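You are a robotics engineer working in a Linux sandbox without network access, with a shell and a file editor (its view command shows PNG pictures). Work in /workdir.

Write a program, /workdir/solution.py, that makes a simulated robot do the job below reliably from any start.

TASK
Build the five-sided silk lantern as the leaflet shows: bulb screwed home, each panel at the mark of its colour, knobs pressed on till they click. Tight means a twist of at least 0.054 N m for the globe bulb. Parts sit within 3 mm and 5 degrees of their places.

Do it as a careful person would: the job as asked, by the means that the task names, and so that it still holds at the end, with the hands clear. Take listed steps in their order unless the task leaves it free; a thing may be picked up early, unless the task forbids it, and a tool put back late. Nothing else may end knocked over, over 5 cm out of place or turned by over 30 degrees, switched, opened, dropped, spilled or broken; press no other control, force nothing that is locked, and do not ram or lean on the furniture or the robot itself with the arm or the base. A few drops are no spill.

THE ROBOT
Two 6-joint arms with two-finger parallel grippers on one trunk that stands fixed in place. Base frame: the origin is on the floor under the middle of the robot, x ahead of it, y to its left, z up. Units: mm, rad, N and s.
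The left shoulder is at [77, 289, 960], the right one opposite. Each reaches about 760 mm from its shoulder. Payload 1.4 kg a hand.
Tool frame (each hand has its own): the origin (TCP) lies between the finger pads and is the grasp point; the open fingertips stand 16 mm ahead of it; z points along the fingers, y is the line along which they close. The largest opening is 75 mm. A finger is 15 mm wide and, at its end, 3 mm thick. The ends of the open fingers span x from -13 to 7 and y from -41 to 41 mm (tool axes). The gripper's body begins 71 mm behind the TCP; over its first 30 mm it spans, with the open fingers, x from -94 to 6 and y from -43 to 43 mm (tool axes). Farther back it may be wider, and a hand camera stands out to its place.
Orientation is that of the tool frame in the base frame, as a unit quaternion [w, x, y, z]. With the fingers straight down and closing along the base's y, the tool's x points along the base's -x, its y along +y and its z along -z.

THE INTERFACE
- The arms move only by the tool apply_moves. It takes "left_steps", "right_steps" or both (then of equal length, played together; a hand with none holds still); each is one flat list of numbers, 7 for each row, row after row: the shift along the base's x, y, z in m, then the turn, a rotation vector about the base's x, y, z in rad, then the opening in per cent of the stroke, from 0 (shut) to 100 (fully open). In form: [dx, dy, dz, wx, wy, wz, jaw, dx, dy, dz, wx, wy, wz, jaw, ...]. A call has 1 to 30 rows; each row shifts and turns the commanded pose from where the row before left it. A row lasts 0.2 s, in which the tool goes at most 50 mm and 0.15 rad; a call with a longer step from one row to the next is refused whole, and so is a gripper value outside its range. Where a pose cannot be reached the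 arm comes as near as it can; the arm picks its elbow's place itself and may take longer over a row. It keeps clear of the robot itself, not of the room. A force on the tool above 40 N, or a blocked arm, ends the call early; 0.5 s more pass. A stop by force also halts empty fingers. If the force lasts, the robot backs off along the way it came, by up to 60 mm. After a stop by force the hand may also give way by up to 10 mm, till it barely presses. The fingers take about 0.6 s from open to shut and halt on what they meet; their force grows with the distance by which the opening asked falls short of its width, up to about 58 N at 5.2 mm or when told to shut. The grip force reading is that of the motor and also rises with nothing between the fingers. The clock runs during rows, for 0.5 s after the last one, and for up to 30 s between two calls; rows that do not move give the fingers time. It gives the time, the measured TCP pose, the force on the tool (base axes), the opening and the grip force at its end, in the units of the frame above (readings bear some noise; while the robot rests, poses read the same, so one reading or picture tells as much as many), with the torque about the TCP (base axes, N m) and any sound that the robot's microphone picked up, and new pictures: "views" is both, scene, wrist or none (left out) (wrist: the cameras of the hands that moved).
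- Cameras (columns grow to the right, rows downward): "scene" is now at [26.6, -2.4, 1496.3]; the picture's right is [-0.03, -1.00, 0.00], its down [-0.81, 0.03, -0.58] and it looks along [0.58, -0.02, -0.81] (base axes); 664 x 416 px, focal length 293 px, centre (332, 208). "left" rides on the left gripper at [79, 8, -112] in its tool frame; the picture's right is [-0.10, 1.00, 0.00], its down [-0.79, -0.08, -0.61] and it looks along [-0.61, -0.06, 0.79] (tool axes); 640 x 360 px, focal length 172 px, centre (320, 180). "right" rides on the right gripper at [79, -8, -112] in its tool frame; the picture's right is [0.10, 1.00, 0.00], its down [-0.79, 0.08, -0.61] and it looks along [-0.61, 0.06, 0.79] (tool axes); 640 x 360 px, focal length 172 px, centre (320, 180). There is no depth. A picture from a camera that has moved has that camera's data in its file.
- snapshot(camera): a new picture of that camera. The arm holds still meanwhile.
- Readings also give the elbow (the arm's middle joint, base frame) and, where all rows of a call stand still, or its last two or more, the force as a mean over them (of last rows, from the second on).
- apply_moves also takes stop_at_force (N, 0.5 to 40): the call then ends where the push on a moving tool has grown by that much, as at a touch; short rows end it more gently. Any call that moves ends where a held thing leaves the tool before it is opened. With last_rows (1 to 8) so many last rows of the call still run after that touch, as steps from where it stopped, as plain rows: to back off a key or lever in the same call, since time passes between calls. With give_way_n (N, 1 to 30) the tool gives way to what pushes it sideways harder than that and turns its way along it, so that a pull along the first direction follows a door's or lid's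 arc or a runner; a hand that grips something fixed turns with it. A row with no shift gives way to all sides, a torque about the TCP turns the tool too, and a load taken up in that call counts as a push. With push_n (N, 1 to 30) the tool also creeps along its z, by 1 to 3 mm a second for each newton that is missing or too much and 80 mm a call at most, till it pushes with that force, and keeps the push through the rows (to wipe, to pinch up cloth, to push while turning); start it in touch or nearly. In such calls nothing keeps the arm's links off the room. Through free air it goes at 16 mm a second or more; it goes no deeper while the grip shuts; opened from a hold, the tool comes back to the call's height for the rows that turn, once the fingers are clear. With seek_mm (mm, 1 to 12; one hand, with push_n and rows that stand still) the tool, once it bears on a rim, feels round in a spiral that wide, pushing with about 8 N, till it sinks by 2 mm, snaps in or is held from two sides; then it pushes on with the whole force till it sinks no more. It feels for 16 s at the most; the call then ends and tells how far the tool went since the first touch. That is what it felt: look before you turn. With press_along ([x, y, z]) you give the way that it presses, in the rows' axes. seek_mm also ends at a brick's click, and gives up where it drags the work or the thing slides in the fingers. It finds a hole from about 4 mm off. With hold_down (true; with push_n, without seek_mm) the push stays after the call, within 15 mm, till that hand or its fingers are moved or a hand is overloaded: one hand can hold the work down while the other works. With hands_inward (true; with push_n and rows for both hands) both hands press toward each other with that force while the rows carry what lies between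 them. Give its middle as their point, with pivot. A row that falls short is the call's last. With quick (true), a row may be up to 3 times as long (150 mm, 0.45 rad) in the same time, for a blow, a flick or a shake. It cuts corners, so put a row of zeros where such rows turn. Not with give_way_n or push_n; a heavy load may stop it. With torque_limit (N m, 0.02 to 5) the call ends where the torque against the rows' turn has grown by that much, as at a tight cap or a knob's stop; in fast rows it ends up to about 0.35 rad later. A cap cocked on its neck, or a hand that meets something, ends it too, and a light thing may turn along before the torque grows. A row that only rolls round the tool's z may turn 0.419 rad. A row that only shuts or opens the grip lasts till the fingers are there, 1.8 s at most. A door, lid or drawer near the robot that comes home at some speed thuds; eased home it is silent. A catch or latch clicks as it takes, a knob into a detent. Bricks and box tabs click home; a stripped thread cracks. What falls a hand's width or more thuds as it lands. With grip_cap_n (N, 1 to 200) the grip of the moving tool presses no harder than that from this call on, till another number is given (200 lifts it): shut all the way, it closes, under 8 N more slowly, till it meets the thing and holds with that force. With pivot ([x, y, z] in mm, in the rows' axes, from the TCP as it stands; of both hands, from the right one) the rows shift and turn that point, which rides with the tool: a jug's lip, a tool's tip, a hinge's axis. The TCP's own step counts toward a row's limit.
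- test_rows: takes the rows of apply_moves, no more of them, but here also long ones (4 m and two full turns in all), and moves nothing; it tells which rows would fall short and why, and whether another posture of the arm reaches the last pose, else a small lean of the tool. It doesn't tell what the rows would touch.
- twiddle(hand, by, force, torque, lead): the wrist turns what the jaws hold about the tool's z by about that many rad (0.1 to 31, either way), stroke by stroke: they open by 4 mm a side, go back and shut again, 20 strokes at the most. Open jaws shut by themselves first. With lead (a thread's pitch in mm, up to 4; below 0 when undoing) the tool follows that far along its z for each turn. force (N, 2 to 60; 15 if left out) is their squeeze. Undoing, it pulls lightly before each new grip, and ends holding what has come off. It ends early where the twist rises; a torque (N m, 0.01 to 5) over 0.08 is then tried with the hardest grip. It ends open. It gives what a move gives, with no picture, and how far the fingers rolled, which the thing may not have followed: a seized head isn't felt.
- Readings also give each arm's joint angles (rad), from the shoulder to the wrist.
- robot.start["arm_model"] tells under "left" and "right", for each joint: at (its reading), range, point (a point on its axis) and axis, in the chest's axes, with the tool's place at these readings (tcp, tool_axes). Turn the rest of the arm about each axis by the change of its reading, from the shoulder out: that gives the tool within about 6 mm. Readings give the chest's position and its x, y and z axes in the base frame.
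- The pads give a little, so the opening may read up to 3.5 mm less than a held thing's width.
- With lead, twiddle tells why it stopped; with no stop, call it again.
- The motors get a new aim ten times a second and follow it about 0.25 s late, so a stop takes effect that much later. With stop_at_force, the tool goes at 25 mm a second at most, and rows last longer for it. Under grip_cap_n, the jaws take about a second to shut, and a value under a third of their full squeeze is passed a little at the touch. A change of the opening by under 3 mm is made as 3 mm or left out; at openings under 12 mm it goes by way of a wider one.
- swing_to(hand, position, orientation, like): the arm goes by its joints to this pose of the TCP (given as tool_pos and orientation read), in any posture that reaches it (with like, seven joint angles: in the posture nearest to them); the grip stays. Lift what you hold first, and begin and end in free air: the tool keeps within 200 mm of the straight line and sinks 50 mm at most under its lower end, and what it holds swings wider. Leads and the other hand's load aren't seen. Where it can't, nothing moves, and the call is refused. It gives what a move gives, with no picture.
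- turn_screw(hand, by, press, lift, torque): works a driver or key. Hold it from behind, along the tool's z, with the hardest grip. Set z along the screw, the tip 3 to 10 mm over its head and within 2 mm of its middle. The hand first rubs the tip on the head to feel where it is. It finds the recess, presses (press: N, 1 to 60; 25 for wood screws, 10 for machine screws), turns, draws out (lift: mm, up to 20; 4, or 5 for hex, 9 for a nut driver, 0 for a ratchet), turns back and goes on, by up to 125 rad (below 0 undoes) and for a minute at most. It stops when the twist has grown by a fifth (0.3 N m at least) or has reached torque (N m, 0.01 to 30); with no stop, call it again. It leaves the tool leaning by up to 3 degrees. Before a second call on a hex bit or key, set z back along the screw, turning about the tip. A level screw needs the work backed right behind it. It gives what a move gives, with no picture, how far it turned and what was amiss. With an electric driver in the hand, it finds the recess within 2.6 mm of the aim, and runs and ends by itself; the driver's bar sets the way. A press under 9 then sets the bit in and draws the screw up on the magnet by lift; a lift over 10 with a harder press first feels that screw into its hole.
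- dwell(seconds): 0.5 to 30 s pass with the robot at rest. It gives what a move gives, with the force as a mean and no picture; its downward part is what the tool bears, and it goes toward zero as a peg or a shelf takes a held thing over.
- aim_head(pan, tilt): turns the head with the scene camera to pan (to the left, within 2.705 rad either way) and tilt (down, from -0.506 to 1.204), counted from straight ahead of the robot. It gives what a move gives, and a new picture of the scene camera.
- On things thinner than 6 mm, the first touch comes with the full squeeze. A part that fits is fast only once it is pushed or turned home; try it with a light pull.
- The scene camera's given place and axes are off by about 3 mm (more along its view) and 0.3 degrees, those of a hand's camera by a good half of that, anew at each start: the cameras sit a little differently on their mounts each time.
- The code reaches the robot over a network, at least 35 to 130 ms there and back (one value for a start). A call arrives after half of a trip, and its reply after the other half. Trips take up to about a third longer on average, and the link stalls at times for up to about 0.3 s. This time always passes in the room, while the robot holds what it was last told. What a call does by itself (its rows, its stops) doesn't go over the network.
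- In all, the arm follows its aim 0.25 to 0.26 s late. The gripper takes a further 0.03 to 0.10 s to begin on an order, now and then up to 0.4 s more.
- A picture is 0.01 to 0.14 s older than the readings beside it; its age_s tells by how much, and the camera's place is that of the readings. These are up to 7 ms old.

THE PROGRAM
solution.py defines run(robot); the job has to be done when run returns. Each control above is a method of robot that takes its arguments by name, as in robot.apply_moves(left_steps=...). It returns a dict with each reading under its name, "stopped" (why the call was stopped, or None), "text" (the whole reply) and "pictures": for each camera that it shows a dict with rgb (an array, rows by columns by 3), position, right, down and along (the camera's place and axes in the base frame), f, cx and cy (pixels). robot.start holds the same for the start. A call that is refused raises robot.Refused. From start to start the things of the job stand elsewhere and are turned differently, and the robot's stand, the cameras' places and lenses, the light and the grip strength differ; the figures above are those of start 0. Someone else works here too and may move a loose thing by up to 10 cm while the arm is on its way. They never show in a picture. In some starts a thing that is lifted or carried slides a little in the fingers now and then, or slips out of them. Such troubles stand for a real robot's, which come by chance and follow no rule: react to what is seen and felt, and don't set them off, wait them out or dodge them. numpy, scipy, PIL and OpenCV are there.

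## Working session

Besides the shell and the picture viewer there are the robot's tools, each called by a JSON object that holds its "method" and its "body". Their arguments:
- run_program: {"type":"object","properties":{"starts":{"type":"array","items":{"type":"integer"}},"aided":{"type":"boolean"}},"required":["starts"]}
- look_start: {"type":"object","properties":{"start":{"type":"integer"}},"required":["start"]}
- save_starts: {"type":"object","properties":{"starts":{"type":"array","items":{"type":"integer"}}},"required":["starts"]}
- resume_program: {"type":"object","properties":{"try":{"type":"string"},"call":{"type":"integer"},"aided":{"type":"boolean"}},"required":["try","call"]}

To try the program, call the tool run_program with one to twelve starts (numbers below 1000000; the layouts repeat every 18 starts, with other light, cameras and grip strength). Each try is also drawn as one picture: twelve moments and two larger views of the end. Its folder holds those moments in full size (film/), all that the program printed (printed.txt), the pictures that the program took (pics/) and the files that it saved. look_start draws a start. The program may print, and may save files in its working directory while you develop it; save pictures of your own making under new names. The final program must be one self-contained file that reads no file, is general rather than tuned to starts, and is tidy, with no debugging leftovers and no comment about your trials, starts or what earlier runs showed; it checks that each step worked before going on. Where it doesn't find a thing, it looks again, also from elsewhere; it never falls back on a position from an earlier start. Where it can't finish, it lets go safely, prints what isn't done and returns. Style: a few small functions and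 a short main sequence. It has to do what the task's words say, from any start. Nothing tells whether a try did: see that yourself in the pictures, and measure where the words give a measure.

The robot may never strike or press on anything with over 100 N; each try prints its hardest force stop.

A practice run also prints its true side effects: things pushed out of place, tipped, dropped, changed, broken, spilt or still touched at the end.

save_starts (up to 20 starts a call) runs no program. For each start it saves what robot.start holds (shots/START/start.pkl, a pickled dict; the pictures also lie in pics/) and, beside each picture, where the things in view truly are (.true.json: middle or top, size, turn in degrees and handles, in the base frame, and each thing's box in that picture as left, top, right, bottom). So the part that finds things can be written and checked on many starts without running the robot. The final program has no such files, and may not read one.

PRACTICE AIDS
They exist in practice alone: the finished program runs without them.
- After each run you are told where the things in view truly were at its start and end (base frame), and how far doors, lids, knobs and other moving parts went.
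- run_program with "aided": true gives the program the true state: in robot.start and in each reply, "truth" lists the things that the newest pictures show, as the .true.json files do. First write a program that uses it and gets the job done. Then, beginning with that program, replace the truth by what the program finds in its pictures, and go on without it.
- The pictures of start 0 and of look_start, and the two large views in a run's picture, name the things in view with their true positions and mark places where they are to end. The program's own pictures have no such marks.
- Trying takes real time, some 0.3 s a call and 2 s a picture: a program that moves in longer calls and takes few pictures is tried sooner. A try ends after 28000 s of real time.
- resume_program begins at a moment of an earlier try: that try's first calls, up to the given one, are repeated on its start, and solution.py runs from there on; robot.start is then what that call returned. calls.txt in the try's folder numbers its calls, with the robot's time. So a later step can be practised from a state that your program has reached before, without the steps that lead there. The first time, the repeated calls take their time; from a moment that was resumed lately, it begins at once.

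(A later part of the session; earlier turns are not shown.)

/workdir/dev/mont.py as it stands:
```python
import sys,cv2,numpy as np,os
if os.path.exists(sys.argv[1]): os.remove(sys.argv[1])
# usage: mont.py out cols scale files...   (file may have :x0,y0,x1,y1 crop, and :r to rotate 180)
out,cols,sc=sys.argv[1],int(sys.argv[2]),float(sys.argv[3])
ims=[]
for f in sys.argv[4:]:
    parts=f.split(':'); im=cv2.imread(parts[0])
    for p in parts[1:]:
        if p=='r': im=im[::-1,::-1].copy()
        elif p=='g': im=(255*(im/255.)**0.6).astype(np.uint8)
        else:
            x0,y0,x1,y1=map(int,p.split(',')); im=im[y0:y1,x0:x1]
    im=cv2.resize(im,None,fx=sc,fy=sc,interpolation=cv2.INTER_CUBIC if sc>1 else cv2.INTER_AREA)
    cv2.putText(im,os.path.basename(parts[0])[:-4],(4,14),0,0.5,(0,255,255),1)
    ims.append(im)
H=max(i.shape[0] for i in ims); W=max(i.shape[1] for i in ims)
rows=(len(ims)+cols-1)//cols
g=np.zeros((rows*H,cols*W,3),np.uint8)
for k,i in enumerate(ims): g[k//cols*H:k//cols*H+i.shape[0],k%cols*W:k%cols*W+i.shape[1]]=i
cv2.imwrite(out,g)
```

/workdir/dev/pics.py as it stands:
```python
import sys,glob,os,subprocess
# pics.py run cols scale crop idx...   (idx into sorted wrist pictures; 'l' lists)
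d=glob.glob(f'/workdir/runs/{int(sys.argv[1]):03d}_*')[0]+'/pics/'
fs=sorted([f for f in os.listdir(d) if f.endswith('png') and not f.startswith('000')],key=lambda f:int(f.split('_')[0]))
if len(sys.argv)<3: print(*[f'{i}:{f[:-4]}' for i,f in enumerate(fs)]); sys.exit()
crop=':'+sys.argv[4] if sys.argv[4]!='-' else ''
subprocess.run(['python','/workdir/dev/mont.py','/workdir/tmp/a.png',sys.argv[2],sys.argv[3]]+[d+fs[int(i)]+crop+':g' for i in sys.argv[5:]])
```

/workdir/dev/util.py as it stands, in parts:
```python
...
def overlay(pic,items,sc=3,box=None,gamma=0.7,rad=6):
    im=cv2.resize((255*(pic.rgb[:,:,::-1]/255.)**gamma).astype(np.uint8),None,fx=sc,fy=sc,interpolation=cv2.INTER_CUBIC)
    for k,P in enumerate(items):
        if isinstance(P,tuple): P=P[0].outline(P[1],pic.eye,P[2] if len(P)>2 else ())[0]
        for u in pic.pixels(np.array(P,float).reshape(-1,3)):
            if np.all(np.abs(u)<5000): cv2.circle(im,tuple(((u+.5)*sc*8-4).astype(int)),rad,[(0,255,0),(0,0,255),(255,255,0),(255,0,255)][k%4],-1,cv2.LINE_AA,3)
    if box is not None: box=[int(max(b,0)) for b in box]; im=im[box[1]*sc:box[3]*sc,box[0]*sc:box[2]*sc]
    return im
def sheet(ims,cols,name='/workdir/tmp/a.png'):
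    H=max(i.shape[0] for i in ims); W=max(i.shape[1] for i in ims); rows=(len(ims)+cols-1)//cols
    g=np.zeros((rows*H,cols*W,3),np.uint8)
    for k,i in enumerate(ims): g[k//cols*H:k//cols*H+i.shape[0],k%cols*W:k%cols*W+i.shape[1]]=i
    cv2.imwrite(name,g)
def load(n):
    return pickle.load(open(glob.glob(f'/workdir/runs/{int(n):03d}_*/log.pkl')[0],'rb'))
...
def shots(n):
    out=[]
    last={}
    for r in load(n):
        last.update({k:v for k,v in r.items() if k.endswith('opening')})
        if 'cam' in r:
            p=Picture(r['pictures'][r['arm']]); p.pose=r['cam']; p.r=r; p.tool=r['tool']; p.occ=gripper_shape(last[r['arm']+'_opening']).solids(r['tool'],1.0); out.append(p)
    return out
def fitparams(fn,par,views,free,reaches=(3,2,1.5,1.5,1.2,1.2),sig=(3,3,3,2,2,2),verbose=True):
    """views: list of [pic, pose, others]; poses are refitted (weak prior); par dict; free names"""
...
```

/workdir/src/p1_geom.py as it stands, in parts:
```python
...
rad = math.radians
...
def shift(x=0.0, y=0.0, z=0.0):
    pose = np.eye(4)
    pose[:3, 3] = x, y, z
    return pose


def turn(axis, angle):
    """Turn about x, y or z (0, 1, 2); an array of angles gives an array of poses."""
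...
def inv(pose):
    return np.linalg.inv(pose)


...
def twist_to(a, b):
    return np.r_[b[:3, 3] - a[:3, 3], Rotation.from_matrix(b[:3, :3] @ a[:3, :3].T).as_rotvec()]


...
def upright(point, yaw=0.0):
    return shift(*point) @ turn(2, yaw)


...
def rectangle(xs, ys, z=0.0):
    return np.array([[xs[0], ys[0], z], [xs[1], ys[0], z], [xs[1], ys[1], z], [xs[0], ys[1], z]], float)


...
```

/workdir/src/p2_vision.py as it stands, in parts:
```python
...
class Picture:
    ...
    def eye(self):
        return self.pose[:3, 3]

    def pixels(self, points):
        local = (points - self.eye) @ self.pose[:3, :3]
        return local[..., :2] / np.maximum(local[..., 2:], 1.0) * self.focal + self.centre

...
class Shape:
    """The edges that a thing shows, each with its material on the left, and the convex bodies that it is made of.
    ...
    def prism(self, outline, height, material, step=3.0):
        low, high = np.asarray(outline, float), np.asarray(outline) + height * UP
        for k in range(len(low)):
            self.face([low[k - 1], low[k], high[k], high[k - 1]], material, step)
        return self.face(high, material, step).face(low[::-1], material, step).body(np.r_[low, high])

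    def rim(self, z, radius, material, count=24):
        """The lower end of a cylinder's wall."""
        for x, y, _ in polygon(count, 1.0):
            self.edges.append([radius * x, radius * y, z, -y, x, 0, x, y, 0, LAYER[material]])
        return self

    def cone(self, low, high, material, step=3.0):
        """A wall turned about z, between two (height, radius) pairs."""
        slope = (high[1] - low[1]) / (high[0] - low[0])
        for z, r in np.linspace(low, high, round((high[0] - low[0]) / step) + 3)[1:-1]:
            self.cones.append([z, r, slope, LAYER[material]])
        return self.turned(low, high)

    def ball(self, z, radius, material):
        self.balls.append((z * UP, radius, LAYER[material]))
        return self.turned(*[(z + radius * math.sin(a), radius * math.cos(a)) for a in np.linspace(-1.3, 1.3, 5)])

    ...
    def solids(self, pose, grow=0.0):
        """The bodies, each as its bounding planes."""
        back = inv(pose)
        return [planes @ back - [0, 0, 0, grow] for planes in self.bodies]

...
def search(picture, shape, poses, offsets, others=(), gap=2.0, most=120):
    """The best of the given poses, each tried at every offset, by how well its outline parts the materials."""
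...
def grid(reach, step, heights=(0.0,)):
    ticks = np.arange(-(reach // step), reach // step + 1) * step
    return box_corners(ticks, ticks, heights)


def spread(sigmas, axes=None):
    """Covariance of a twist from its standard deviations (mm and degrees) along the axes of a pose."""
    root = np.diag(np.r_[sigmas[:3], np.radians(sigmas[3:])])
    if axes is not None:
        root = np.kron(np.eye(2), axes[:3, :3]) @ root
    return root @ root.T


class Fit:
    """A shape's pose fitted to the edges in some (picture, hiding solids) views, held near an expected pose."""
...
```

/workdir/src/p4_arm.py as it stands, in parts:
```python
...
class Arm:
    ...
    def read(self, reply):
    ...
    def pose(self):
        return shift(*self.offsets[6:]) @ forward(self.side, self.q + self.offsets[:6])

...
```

View /workdir/tmp/a.png

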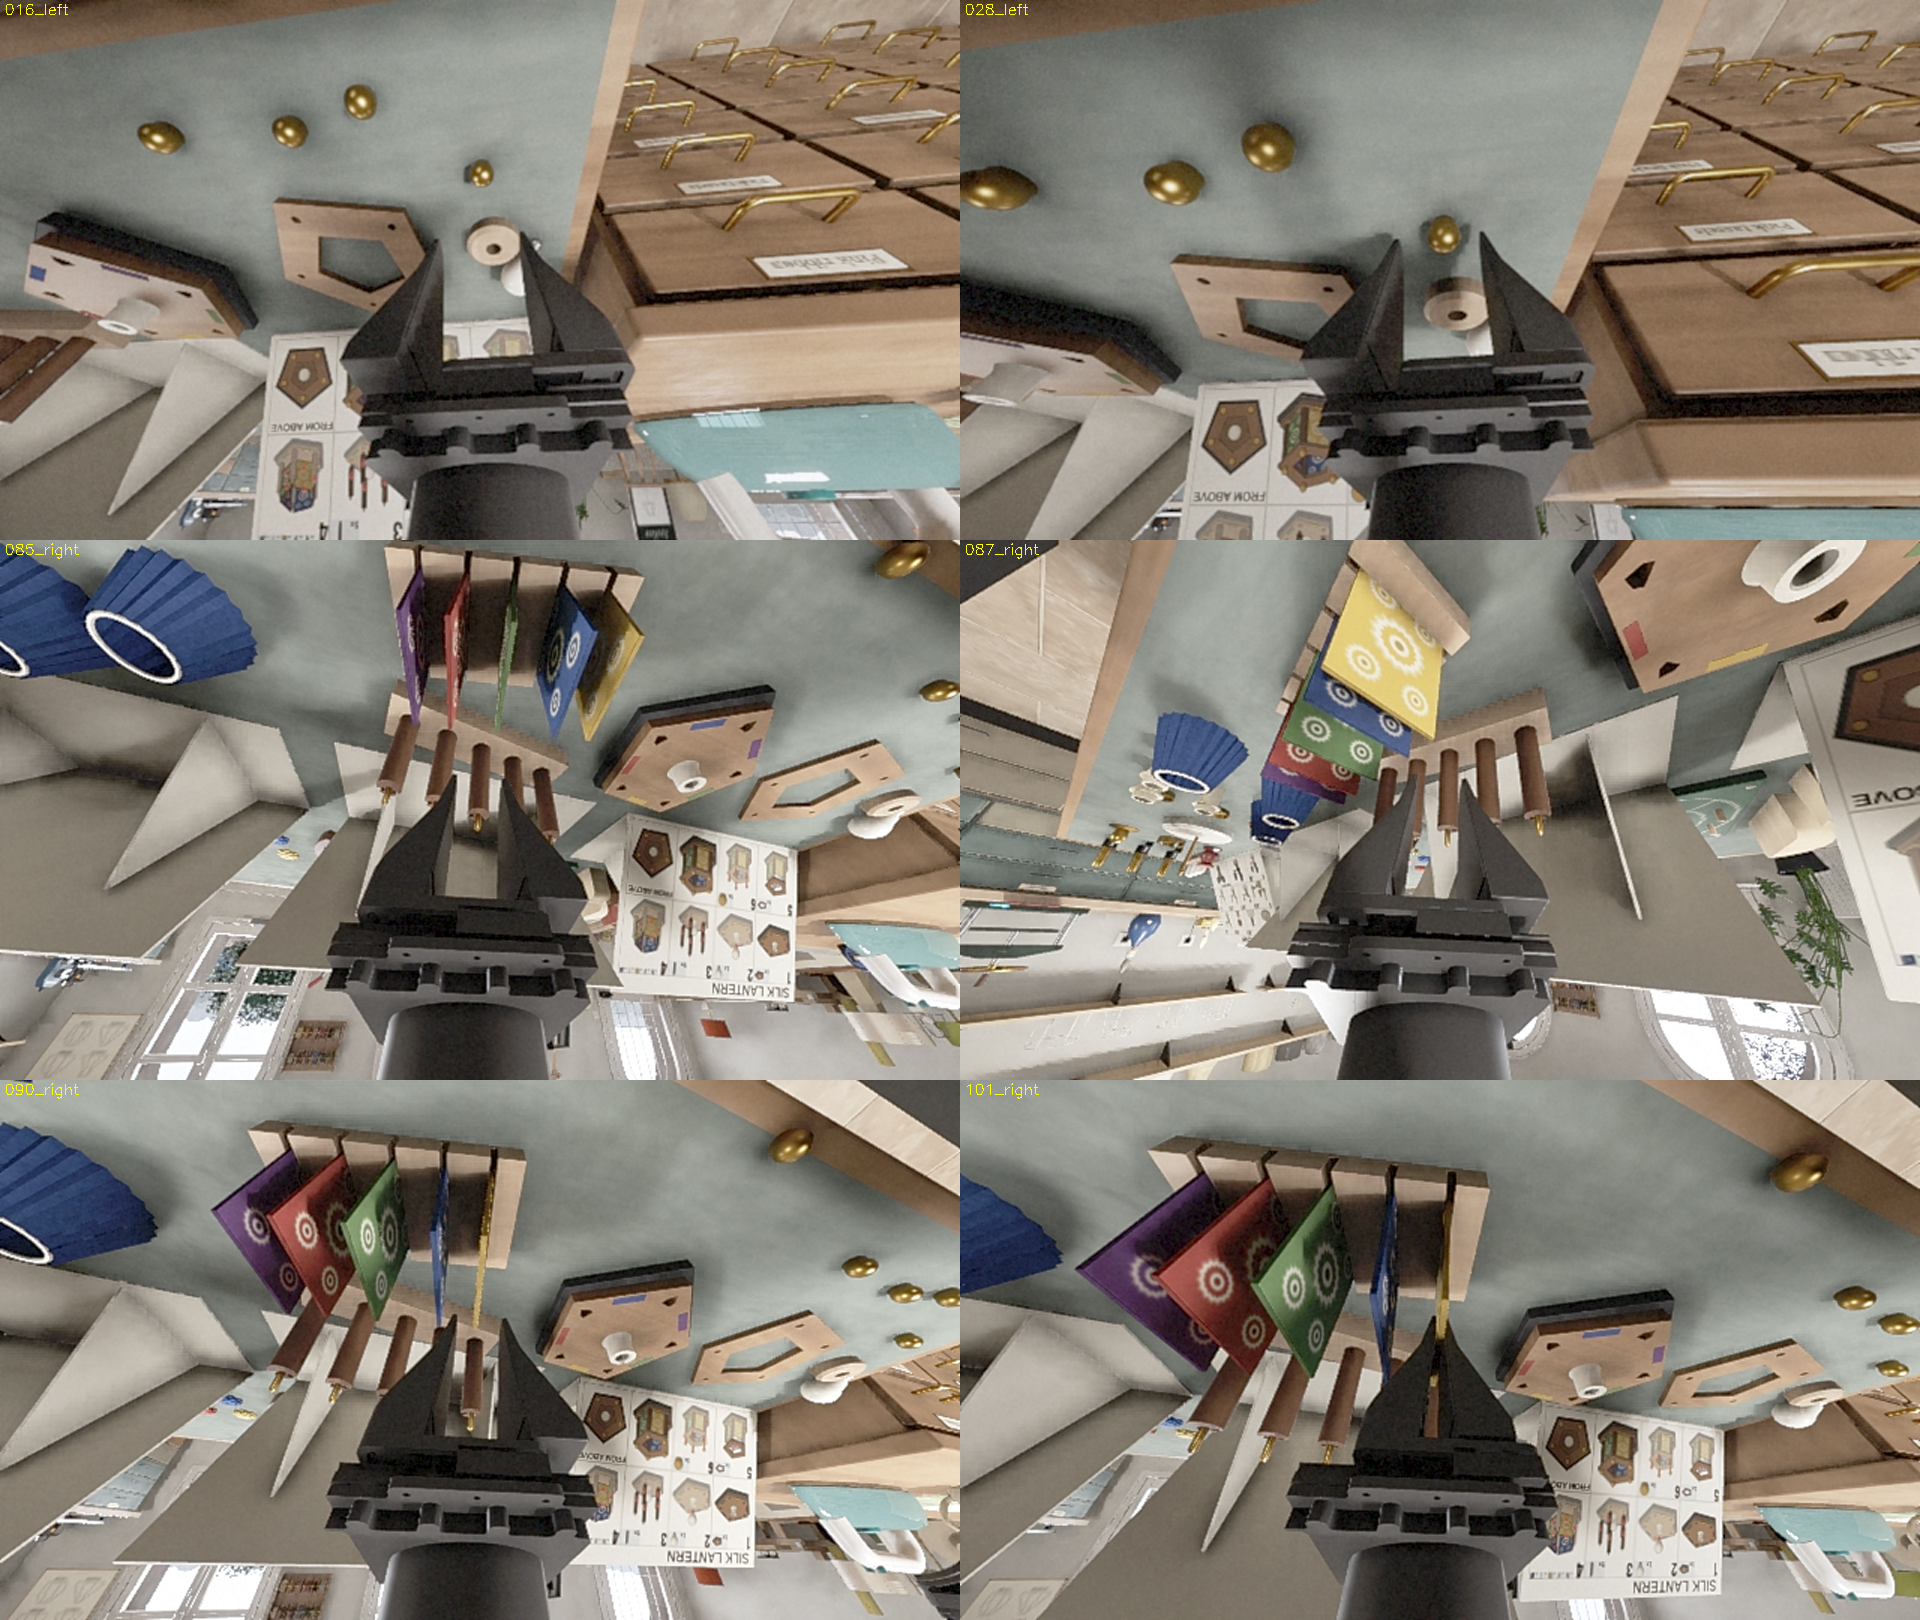

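```bash
cd /workdir; cat dev/a18.py | head -60; cat dev/a15.py | head -50; python dev/pics.py 9 4 6 295,90,355,150 5 6 7 8 9 10 11 12
```

```text
from util import *
S=shots(9); T=load(9)[0]['truth']; D=[1,1,1,57.3,57.3,57.3]
def ring(R=93,Ri=50,hr=3.7,hR=72,z=10):
    s=Shape().face(pentagon(R,z),'wood',3).face(pentagon(Ri,z),'wood',3,cut_out=True)
    for c in pentagon(hR,z): s.disc(c,hr,'wood',True,count=8)
    return s
t=[t for t in T if 'ring' in t['name']][0]; P=upright((*t['centre'][:2],740),rad(t['yaw']+90))@shift(-8.9)
views=[]
for i in (13,16,17):
    p=S[i]; sc,Q=search(p,ring(),[P@turn(2,rad(a)) for a in(-3,0,3)],grid(14,2),p.occ); f=Fit([(p,p.occ)],ring(),P,spread([10,10,5,2,2,4]),Q); views.append([p,f.pose,p.occ])
par=fitparams(ring,dict(R=93,Ri=50.5,hr=3.6,hR=72,z=10),views,['hR','Ri','hr'],reaches=(2,2,1.5,1.2))
ims=[overlay(views[2][0],[(ring(**par),views[2][1],views[2][2])],3,(190,0,420,180))]
def bulb(cr=6.3,cl=12,nr=11,R=20.5,zc=44.5,a0=-28,c0=0):
    ball=[(zc+R*math.sin(a),R*math.cos(a)) for a in np.radians(np.linspace(a0,88,16))]
    s=Shape().lathe([(cl+1,nr),ball[0]]+ball[1:],'white',2.5).lathe([(c0+2,cr),(cl-1,cr)],'white',2).rim(cl,nr,'white').rim(c0,cr-1,'white',count=16)
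    return s.round_body([(cl,nr)]+ball)
print(probe(S[14],[S[14].on_level(np.array(u),750) for u in([330,90],[325,70],[316,52],[312,55],[320,50],[285,70],[350,130])]))
for a in range(0,360,30):
    P=upright((391,316,756),rad(a))@turn(1,rad(70))@shift(z=-32.5); print(a,search(S[14],bulb(),[P],grid(14,2))[0].round(2),end='; ')
views=[]
for i in (13,14,15):
    p=S[i]; sc,Q=search(p,bulb(),[upright((391,316,756),rad(a))@turn(1,rad(70))@shift(z=-32.5) for a in range(0,360,6)],grid(14,2)); f=Fit([(p,[])],bulb(),Q,spread([5,5,1,3,3,5])); views.append([p,f.pose,[]]); print(sc,f.share,place(f.pose,np.array([0,0,32.5])),f.pose[:3,2])
par=fitparams(bulb,dict(cr=6.3,cl=12,nr=11,R=20.5,zc=44.5,a0=-28,c0=0),views,['cr','cl','nr','a0','c0'],sig=(3,3,1,1,1,3))
ims+=[overlay(v[0],[(bulb(**par),v[1])],6,b) for v,b in zip(views,((260,30,375,135),(250,30,365,130),(270,60,385,160)))]
for v in views: print(place(v[1],np.array([[0,0,44.5],[0,0,0]])),np.degrees(np.arccos(v[1][2,2])))
def knob(R=10,zc=10,fr=6,fz=2):
    ball=[(zc+R*math.sin(a),R*math.cos(a)) for a in np.radians(np.linspace(-50,88,20))]
    return Shape().lathe(ball,'brass',2).rim(0,fr,'brass').round_body(ball)
views=[]
for i in (5,7):
  for c in ((229,208),(241,152),(236,61)):
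    p=S[i]; P=upright((*c,740)); sc,Q=search(p,knob(),[P],grid(12,1)); f=Fit([(p,[])],knob(),Q,spread([5,5,.5,.1,.1,.1])); views.append([p,f.pose,[]]); print(sc,f.share,f.pose[:3,3])
par=fitparams(knob,dict(R=10,zc=10,fr=6),views,['R','fr'],sig=(3,3,.5,.1,.1,.1))
ims+=[overlay(S[7],[(knob(**par),v[1]) for v in views[3:]],6,b) for b in((120,60,235,160),(0,80,115,160))]
sheet(ims,3)
from util import *
B=truth_base(load(8)[0]['truth'][0])
M=np.eye(4); M[:3,:3]=Rotation.from_matrix([[.0974,-.7867,-.6096],[.9952,.0769,.0598],[0,-.6125,.7905]]).as_matrix(); M[:3,3]=79.1,-7.4,-111.6
off=np.radians([1.19,-2.83,3.08,-2.84,.53,-2.26]); D=[]
for n in (3,4,6,7,8):
    last=None;lq=None
    for i,r in enumerate(load(n)):
        if 'right_joint angles' in r: last=r
        if 'right' not in (r.get('pictures') or {}) or (n==6 and i>61): continue
        q=np.array(last['right_joint angles'])[JOINTS]; q+=np.linalg.pinv(jacobian(-1,q)[:3])@(last['right_tool_pos']-forward(-1,q)[:3,3])
        if lq is not None and np.abs(q-lq).max()<0.03: continue
        lq=q; p=Picture(r['pictures']['right']); t=forward(-1,q+off); p.pose=t@M; occ=gripper_shape(last['right_opening']).solids(t,1)
        sc,P=search(p,BASE,[B],grid(15,2.5),occ); f=Fit([(p,occ)],BASE,B,spread([10,10,10,2,2,2]),P)
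        if f.share>0.75 and f.count>150:
            D.append((q,inv(p.pose)@f.pose,np.kron(np.eye(2),p.pose[:3,:3].T)@f.information@np.kron(np.eye(2),p.pose[:3,:3]))); print(n,i,t[:3,3].round(),q,f.count,twist_to(B,f.pose)*[1,1,1,57.3,57.3,57.3])
pickle.dump((D,B,M,off),open('/workdir/tmp/cal.pkl','wb'))
```

View /workdir/tmp/a.png

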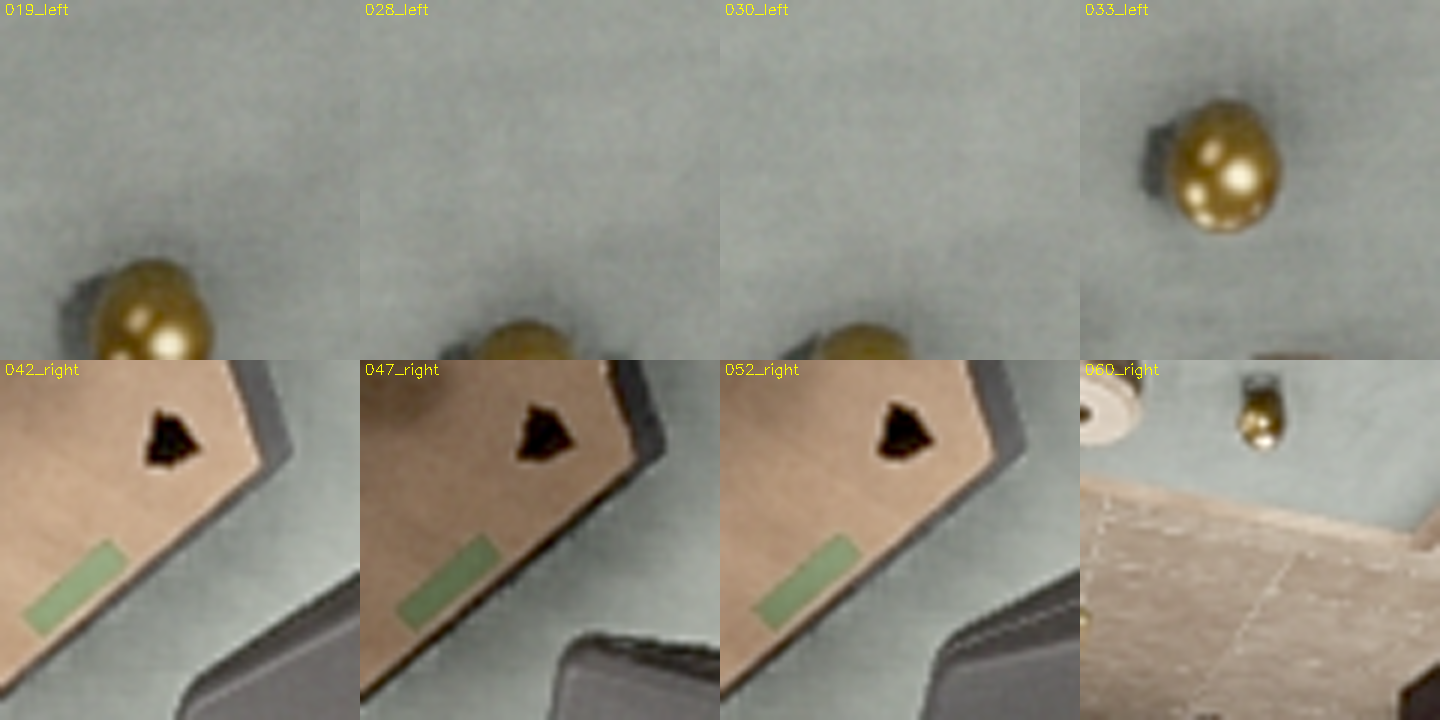

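```bash
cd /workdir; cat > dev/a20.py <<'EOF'
from util import *
S=shots(9); T=load(9)[0]['truth']; D=[1,1,1,57.3,57.3,57.3]
def knob(R=9.8,zc=10.2,fr=7,fz=3):
    return Shape(plain=True).ball(zc,R,'brass').cone((0,fr),(fz,fr),'brass',1.5).rim(0,fr,'brass')
views=[]
for i in (4,5,6,7,8):
  for c in ((229,208),(241,152),(236,61),(286,280)):
    if c==(286,280) and i>6: continue
    p=S[i]; P=upright((*c,740)); sc,Q=search(p,knob(),[P],grid(12,1),p.occ); f=Fit([(p,p.occ)],knob(),Q,spread([5,5,.5,.1,.1,.1])); print(i,c,round(sc,2),round(f.share,2),f.pose[:3,3])
    if f.share>0.6: views.append([p,f.pose,p.occ])
par=fitparams(knob,dict(R=9.8,zc=10.2,fr=7,fz=3),views,['R','fr','zc'],sig=(3,3,.5,.1,.1,.1))
ims=[]
for v in views[:12]:
    u=v[0].pixels(v[1][:3,3]+[0,0,8]); ims.append(overlay(v[0],[(knob(**par),v[1],v[2])],6,(u[0]-28,u[1]-24,u[0]+28,u[1]+24)))
# panel rack
def rack(w=40,l=90,h=20):
    return Shape().prism(rectangle((-w,w),(-l,l)),h,'wood')
ps=[t for t in T if 'panel' in t['name']]; c=np.mean([t['centre'] for t in ps],0); P=upright((c[0],c[1],740),rad(ps[0]['yaw']))
def panel(col,w=37,h=110): return Shape(plain=True).prism(rectangle((-w,w),(-2,2)),h,col)
pv=[]
for i in (18,19,20,21):
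    p=S[i]; poses=[]
    for t in ps:
        col=t['name'].split()[0]; E=upright(t['centre'],rad(t['yaw']))
        poses.append((col,E@shift(z=-55)))
    out=[]
    for col,E in poses:
        oth=p.occ+[s for c2,E2 in poses if c2!=col for s in panel(c2).solids(E2,1)]+rack().solids(P)
        sc,Q=search(p,panel(col),[E@shift(z=55)@turn(0,rad(a))@shift(z=-55) for a in(-3,0,3)],grid(8,1),oth)
        f=Fit([(p,oth)],panel(col),E,spread([6,6,2,4,1,2],E),Q); print(i,col,round(sc,2),f.count,round(f.share,2),twist_to(np.eye(4),inv(P)@f.pose)*D,np.sqrt(np.diag(f.covariance))*D); out.append((panel(col),f.pose,oth))
    oth=p.occ+[s for sh,E2,_ in out for s in sh.solids(E2,1)]
    sc,Q=search(p,rack(),[P],grid(8,1),oth); f=Fit([(p,oth)],rack(),P,spread([6,6,2,1,1,2]),Q); pv.append([p,f.pose,oth]); pv[-1].append(out)
outs=[v.pop() for v in pv]
par=fitparams(rack,dict(w=40,l=90,h=20),pv,['w','l','h'],reaches=(5,4,3,2,1.5,1.2),sig=(3,3,1.5,1,1,1))
sheet(ims,4,'/workdir/tmp/b.png')
sheet([overlay(v[0],o+[(rack(**par),v[1],v[2])],3,(130,0,460,200)) for v,o in zip(pv,outs)],2)
EOF
cd dev; python a20.py
```

```text
4 (229, 208) 0.92 0.7 [224.23 208.71 740.02]
4 (241, 152) 0.93 0.62 [235.93 152.15 740.  ]
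4 (236, 61) 0.78 0.54 [229.8   59.24 739.99]
4 (286, 280) 0.92 0.57 [281.27 283.18 740.01]
5 (229, 208) 0.78 0.75 [224.9  207.68 739.91]
5 (241, 152) 0.83 0.57 [236.25 151.8  739.99]
5 (236, 61) 0.39 0.33 [230.57  58.6  740.04]
5 (286, 280) 0.93 0.7 [282.41 282.27 740.07]
6 (229, 208) 0.87 0.67 [225.46 208.   739.88]
6 (241, 152) 0.84 0.52 [236.86 152.38 739.97]
6 (236, 61) 0.35 0.26 [230.46  61.34 740.02]
6 (286, 280) 0.96 0.73 [282.66 282.51 740.15]
7 (229, 208) 0.84 0.74 [225.72 207.6  739.91]
7 (241, 152) 0.85 0.4 [237.11 151.87 739.99]
7 (236, 61) 0.37 0.39 [230.89  60.15 739.96]
8 (229, 208) 0.88 0.8 [226.25 208.31 739.96]
8 (241, 152) 0.82 0.6 [238.1  151.38 740.03]
8 (236, 61) 0.54 0.41 [231.88  58.89 740.02]
{'R': (9.76, 0.04), 'fr': (7.61, 0.13), 'zc': (10.59, 0.3)} 275 369 0.21
18 blue 0.79 64 0.73 [ 0.43 40.84  4.74 -2.04  0.57  2.66] [0.94 1.31 1.87 0.59 0.42 0.5 ]
18 red 0.55 60 0.67 [  2.82 -32.71   5.37   1.83  -0.08  -2.4 ] [2.11 0.38 1.94 0.25 0.87 0.36]
18 yellow 0.46 49 0.56 [ 0.58 77.3   4.75  3.09  0.27  2.58] [1.04 1.72 1.83 0.76 0.49 0.58]
18 green 0.33 52 0.54 [-0.3   6.12  5.94  3.81  0.02 -0.17] [2.3  0.94 1.96 0.39 0.93 0.27]
18 purple 0.33 52 0.57 [  2.74 -68.69   6.    -3.3    0.23  -0.19] [2.29 0.97 1.98 0.49 1.02 0.42]
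19 blue 0.63 59 0.88 [-0.14 36.33  1.31 -1.2   0.17  0.3 ] [1.17 3.8  0.66 2.12 0.65 0.52]
19 red 0.34 67 0.52 [ -0.85 -39.35   4.68   0.36   0.21   0.2 ] [1.17 4.27 0.63 2.39 0.67 0.92]
19 yellow 0.86 88 0.98 [ 0.78 67.52  0.89  1.2  -0.1   0.5 ] [0.35 0.67 0.46 0.44 0.24 0.37]
19 green 0.58 59 0.87 [-0.14 -5.21  0.19  0.89  0.81 -1.13] [1.17 3.91 0.7  2.24 0.68 0.84]
19 purple 0.35 29 0.35 [  0.01 -67.72   5.56  -1.76   0.44   1.23] [1.74 4.84 1.84 2.66 0.91 1.44]
20 blue 0.62 44 0.45 [-5.99 38.28  4.18 -2.16  0.15 -1.74] [2.34 0.38 1.67 0.26 0.86 0.29]
20 red 0.55 60 0.81 [ -1.7  -36.4    1.11   2.39   0.65  -1.23] [1.84 1.58 1.09 0.63 0.67 0.57]
20 yellow 0.42 65 0.52 [-8.14 74.42  6.05  2.99 -0.25 -0.6 ] [2.08 0.67 1.59 0.34 0.95 0.2 ]
20 green 0.45 65 0.72 [-0.51  0.5   4.39  1.98  0.43 -3.28] [1.85 0.9  1.84 0.39 0.67 0.51]
20 purple 0.44 54 0.81 [ -1.69 -69.34   5.83  -3.45   0.3    0.31] [2.43 2.54 1.9  1.15 0.98 0.8 ]
21 blue 0.54 35 0.66 [ 7.65 39.68  6.85 -2.69  0.57 -0.15] [3.1  0.8  1.9  0.17 0.95 1.22]
21 red 0.52 63 0.94 [  1.95 -35.34   0.53   3.44   1.68  -1.24] [2.45 1.95 1.05 0.57 0.65 0.73]
21 yellow 0.22 39 0.31 [-4.46 75.79  5.08  3.13 -0.05  0.45] [2.58 0.97 1.42 0.31 0.95 0.24]
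21 green 0.4 68 0.78 [ 2.71  1.09 -0.11  3.04  1.75 -1.43] [2.32 1.1  1.08 0.36 0.63 0.53]
21 purple 0.45 55 0.89 [ -0.05 -67.72   5.59  -3.49   0.5    0.84] [2.71 2.8  1.76 1.07 0.9  1.1 ]
{'w': (40.45, 0.18), 'l': (90.72, 0.34), 'h': (20.03, 0.3)} 664 857 0.22
```

View /workdir/tmp/a.png

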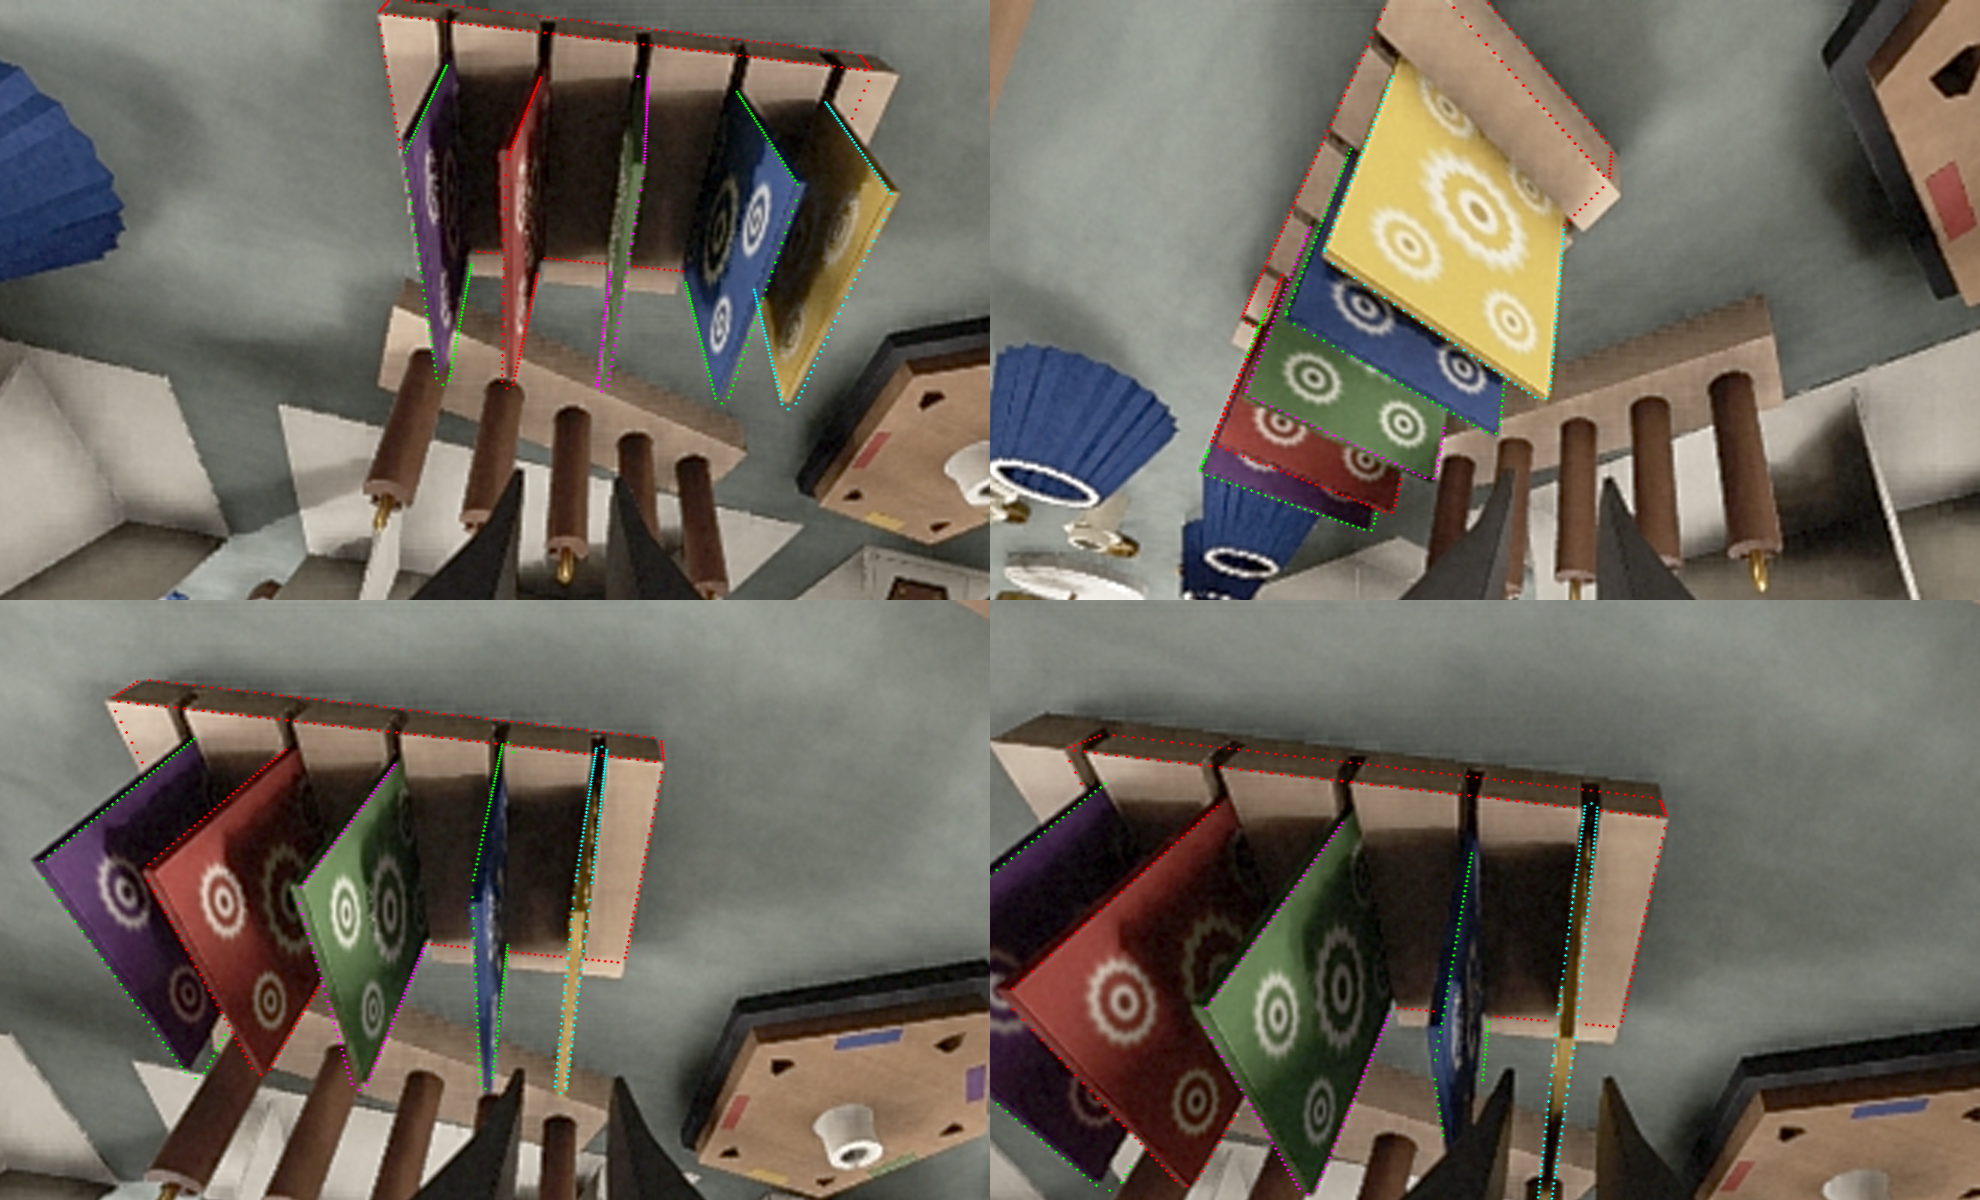

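View /workdir/tmp/b.png

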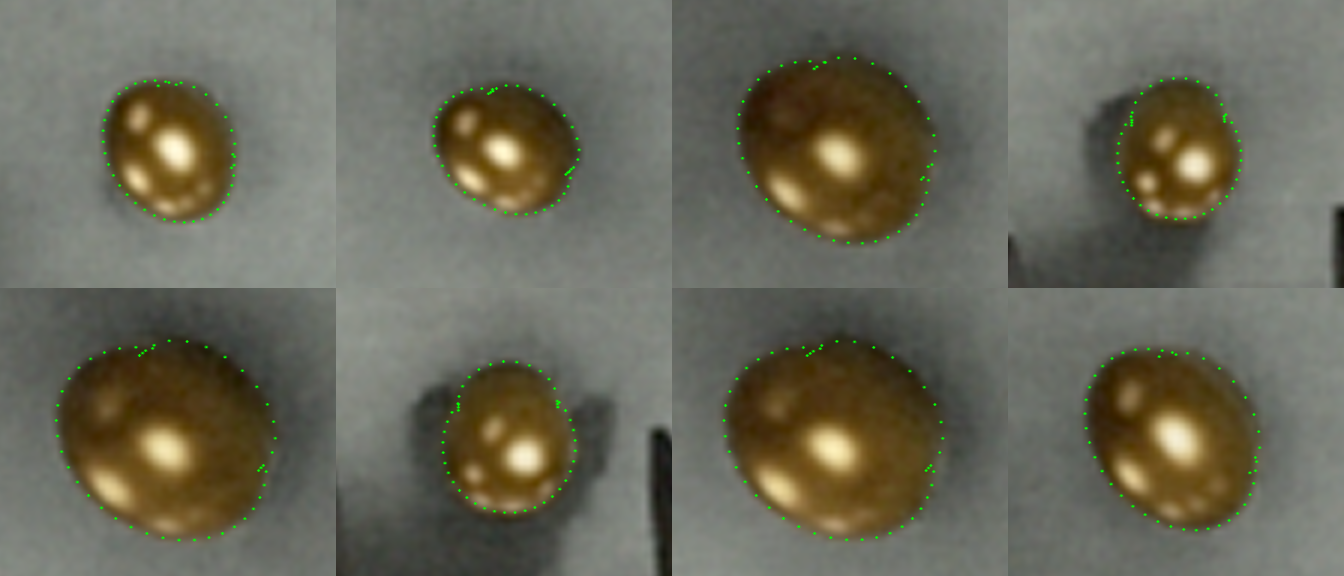

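```bash
cd /workdir; python - <<'EOF'
import re
s=open('dev/a20.py').read()
s=s.replace("def knob(R=9.8,zc=10.2,fr=7,fz=3):\n    return Shape(plain=True).ball(zc,R,'brass').cone((0,fr),(fz,fr),'brass',1.5).rim(0,fr,'brass')",
"def knob(R=9.8,zc=10.2,fr=7,fz=7,r2=9.2):\n    return Shape(plain=True).ball(zc,R,'brass').cone((0,fr),(fz,r2),'brass',1.5).rim(0,fr,'brass')")
s=s.replace("dict(R=9.8,zc=10.2,fr=7,fz=3),views,['R','fr','zc']","dict(R=9.8,zc=10.2,fr=7,fz=7,r2=9.2),views,['R','fr','zc','r2']")
s=s.replace("w=40,l=90,h=20","w=47,l=97,h=20")
open('dev/a20.py','w').write(s)
EOF
cd dev; python a20.py | grep -v '^[0-9] '
```

```text
{'R': (9.75, 0.05), 'fr': (6.49, 0.25), 'zc': (10.78, 0.51), 'r2': (9.06, 0.25)} 263 382 0.24
18 blue 0.79 65 0.74 [ 0.5  40.88  4.75 -2.03  0.55  2.65] [0.93 1.3  1.86 0.59 0.42 0.5 ]
18 red 0.55 59 0.66 [  2.77 -32.69   5.37   1.84  -0.07  -2.41] [2.1  0.38 1.95 0.24 0.86 0.36]
18 yellow 0.46 49 0.56 [ 0.58 77.3   4.75  3.09  0.27  2.58] [1.04 1.72 1.83 0.76 0.49 0.58]
18 green 0.33 51 0.54 [-0.3   6.15  5.94  3.82  0.02 -0.15] [2.31 0.96 1.96 0.4  0.93 0.27]
18 purple 0.33 52 0.57 [  2.74 -68.69   6.    -3.3    0.23  -0.19] [2.29 0.97 1.98 0.49 1.02 0.42]
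19 blue 0.63 59 0.88 [-0.14 36.33  1.31 -1.2   0.17  0.3 ] [1.17 3.8  0.66 2.12 0.65 0.52]
19 red 0.34 67 0.52 [ -0.85 -39.35   4.68   0.36   0.21   0.2 ] [1.17 4.27 0.63 2.39 0.67 0.92]
19 yellow 0.86 88 0.98 [ 0.78 67.52  0.89  1.2  -0.1   0.5 ] [0.35 0.67 0.46 0.44 0.24 0.37]
19 green 0.58 59 0.87 [-0.14 -5.21  0.19  0.89  0.81 -1.13] [1.17 3.91 0.7  2.24 0.68 0.84]
19 purple 0.35 29 0.35 [  0.01 -67.72   5.56  -1.76   0.44   1.23] [1.74 4.84 1.84 2.66 0.91 1.44]
20 blue 0.62 43 0.49 [-2.85 37.21  5.11 -2.79 -0.16 -0.99] [2.6  0.37 1.91 0.29 0.95 0.35]
20 red 0.55 60 0.81 [ -1.7  -36.4    1.11   2.39   0.65  -1.23] [1.84 1.58 1.09 0.63 0.67 0.57]
20 yellow 0.42 66 0.57 [-7.87 74.23  5.85  2.89 -0.23 -0.6 ] [2.11 0.66 1.62 0.35 0.95 0.21]
20 green 0.45 65 0.72 [-0.51  0.5   4.39  1.98  0.43 -3.28] [1.84 0.9  1.84 0.39 0.67 0.51]
20 purple 0.44 54 0.81 [ -1.69 -69.34   5.83  -3.45   0.3    0.31] [2.43 2.54 1.9  1.15 0.98 0.8 ]
21 blue 0.54 35 0.69 [ 7.65 39.68  6.85 -2.69  0.57 -0.15] [3.1  0.8  1.9  0.17 0.95 1.22]
21 red 0.52 63 0.94 [  1.95 -35.34   0.53   3.44   1.68  -1.24] [2.45 1.95 1.05 0.57 0.65 0.73]
21 yellow 0.22 39 0.34 [-4.46 75.79  5.08  3.13 -0.05  0.45] [2.58 0.97 1.42 0.31 0.95 0.24]
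21 green 0.4 68 0.78 [ 2.71  1.09 -0.11  3.04  1.75 -1.43] [2.32 1.1  1.08 0.36 0.63 0.53]
21 purple 0.45 55 0.89 [ -0.05 -67.72   5.59  -3.49   0.5    0.84] [2.71 2.8  1.76 1.07 0.9  1.1 ]
{'w': (45.81, 0.19), 'l': (95.72, 0.34), 'h': (22.74, 0.37)} 735 914 0.22
```

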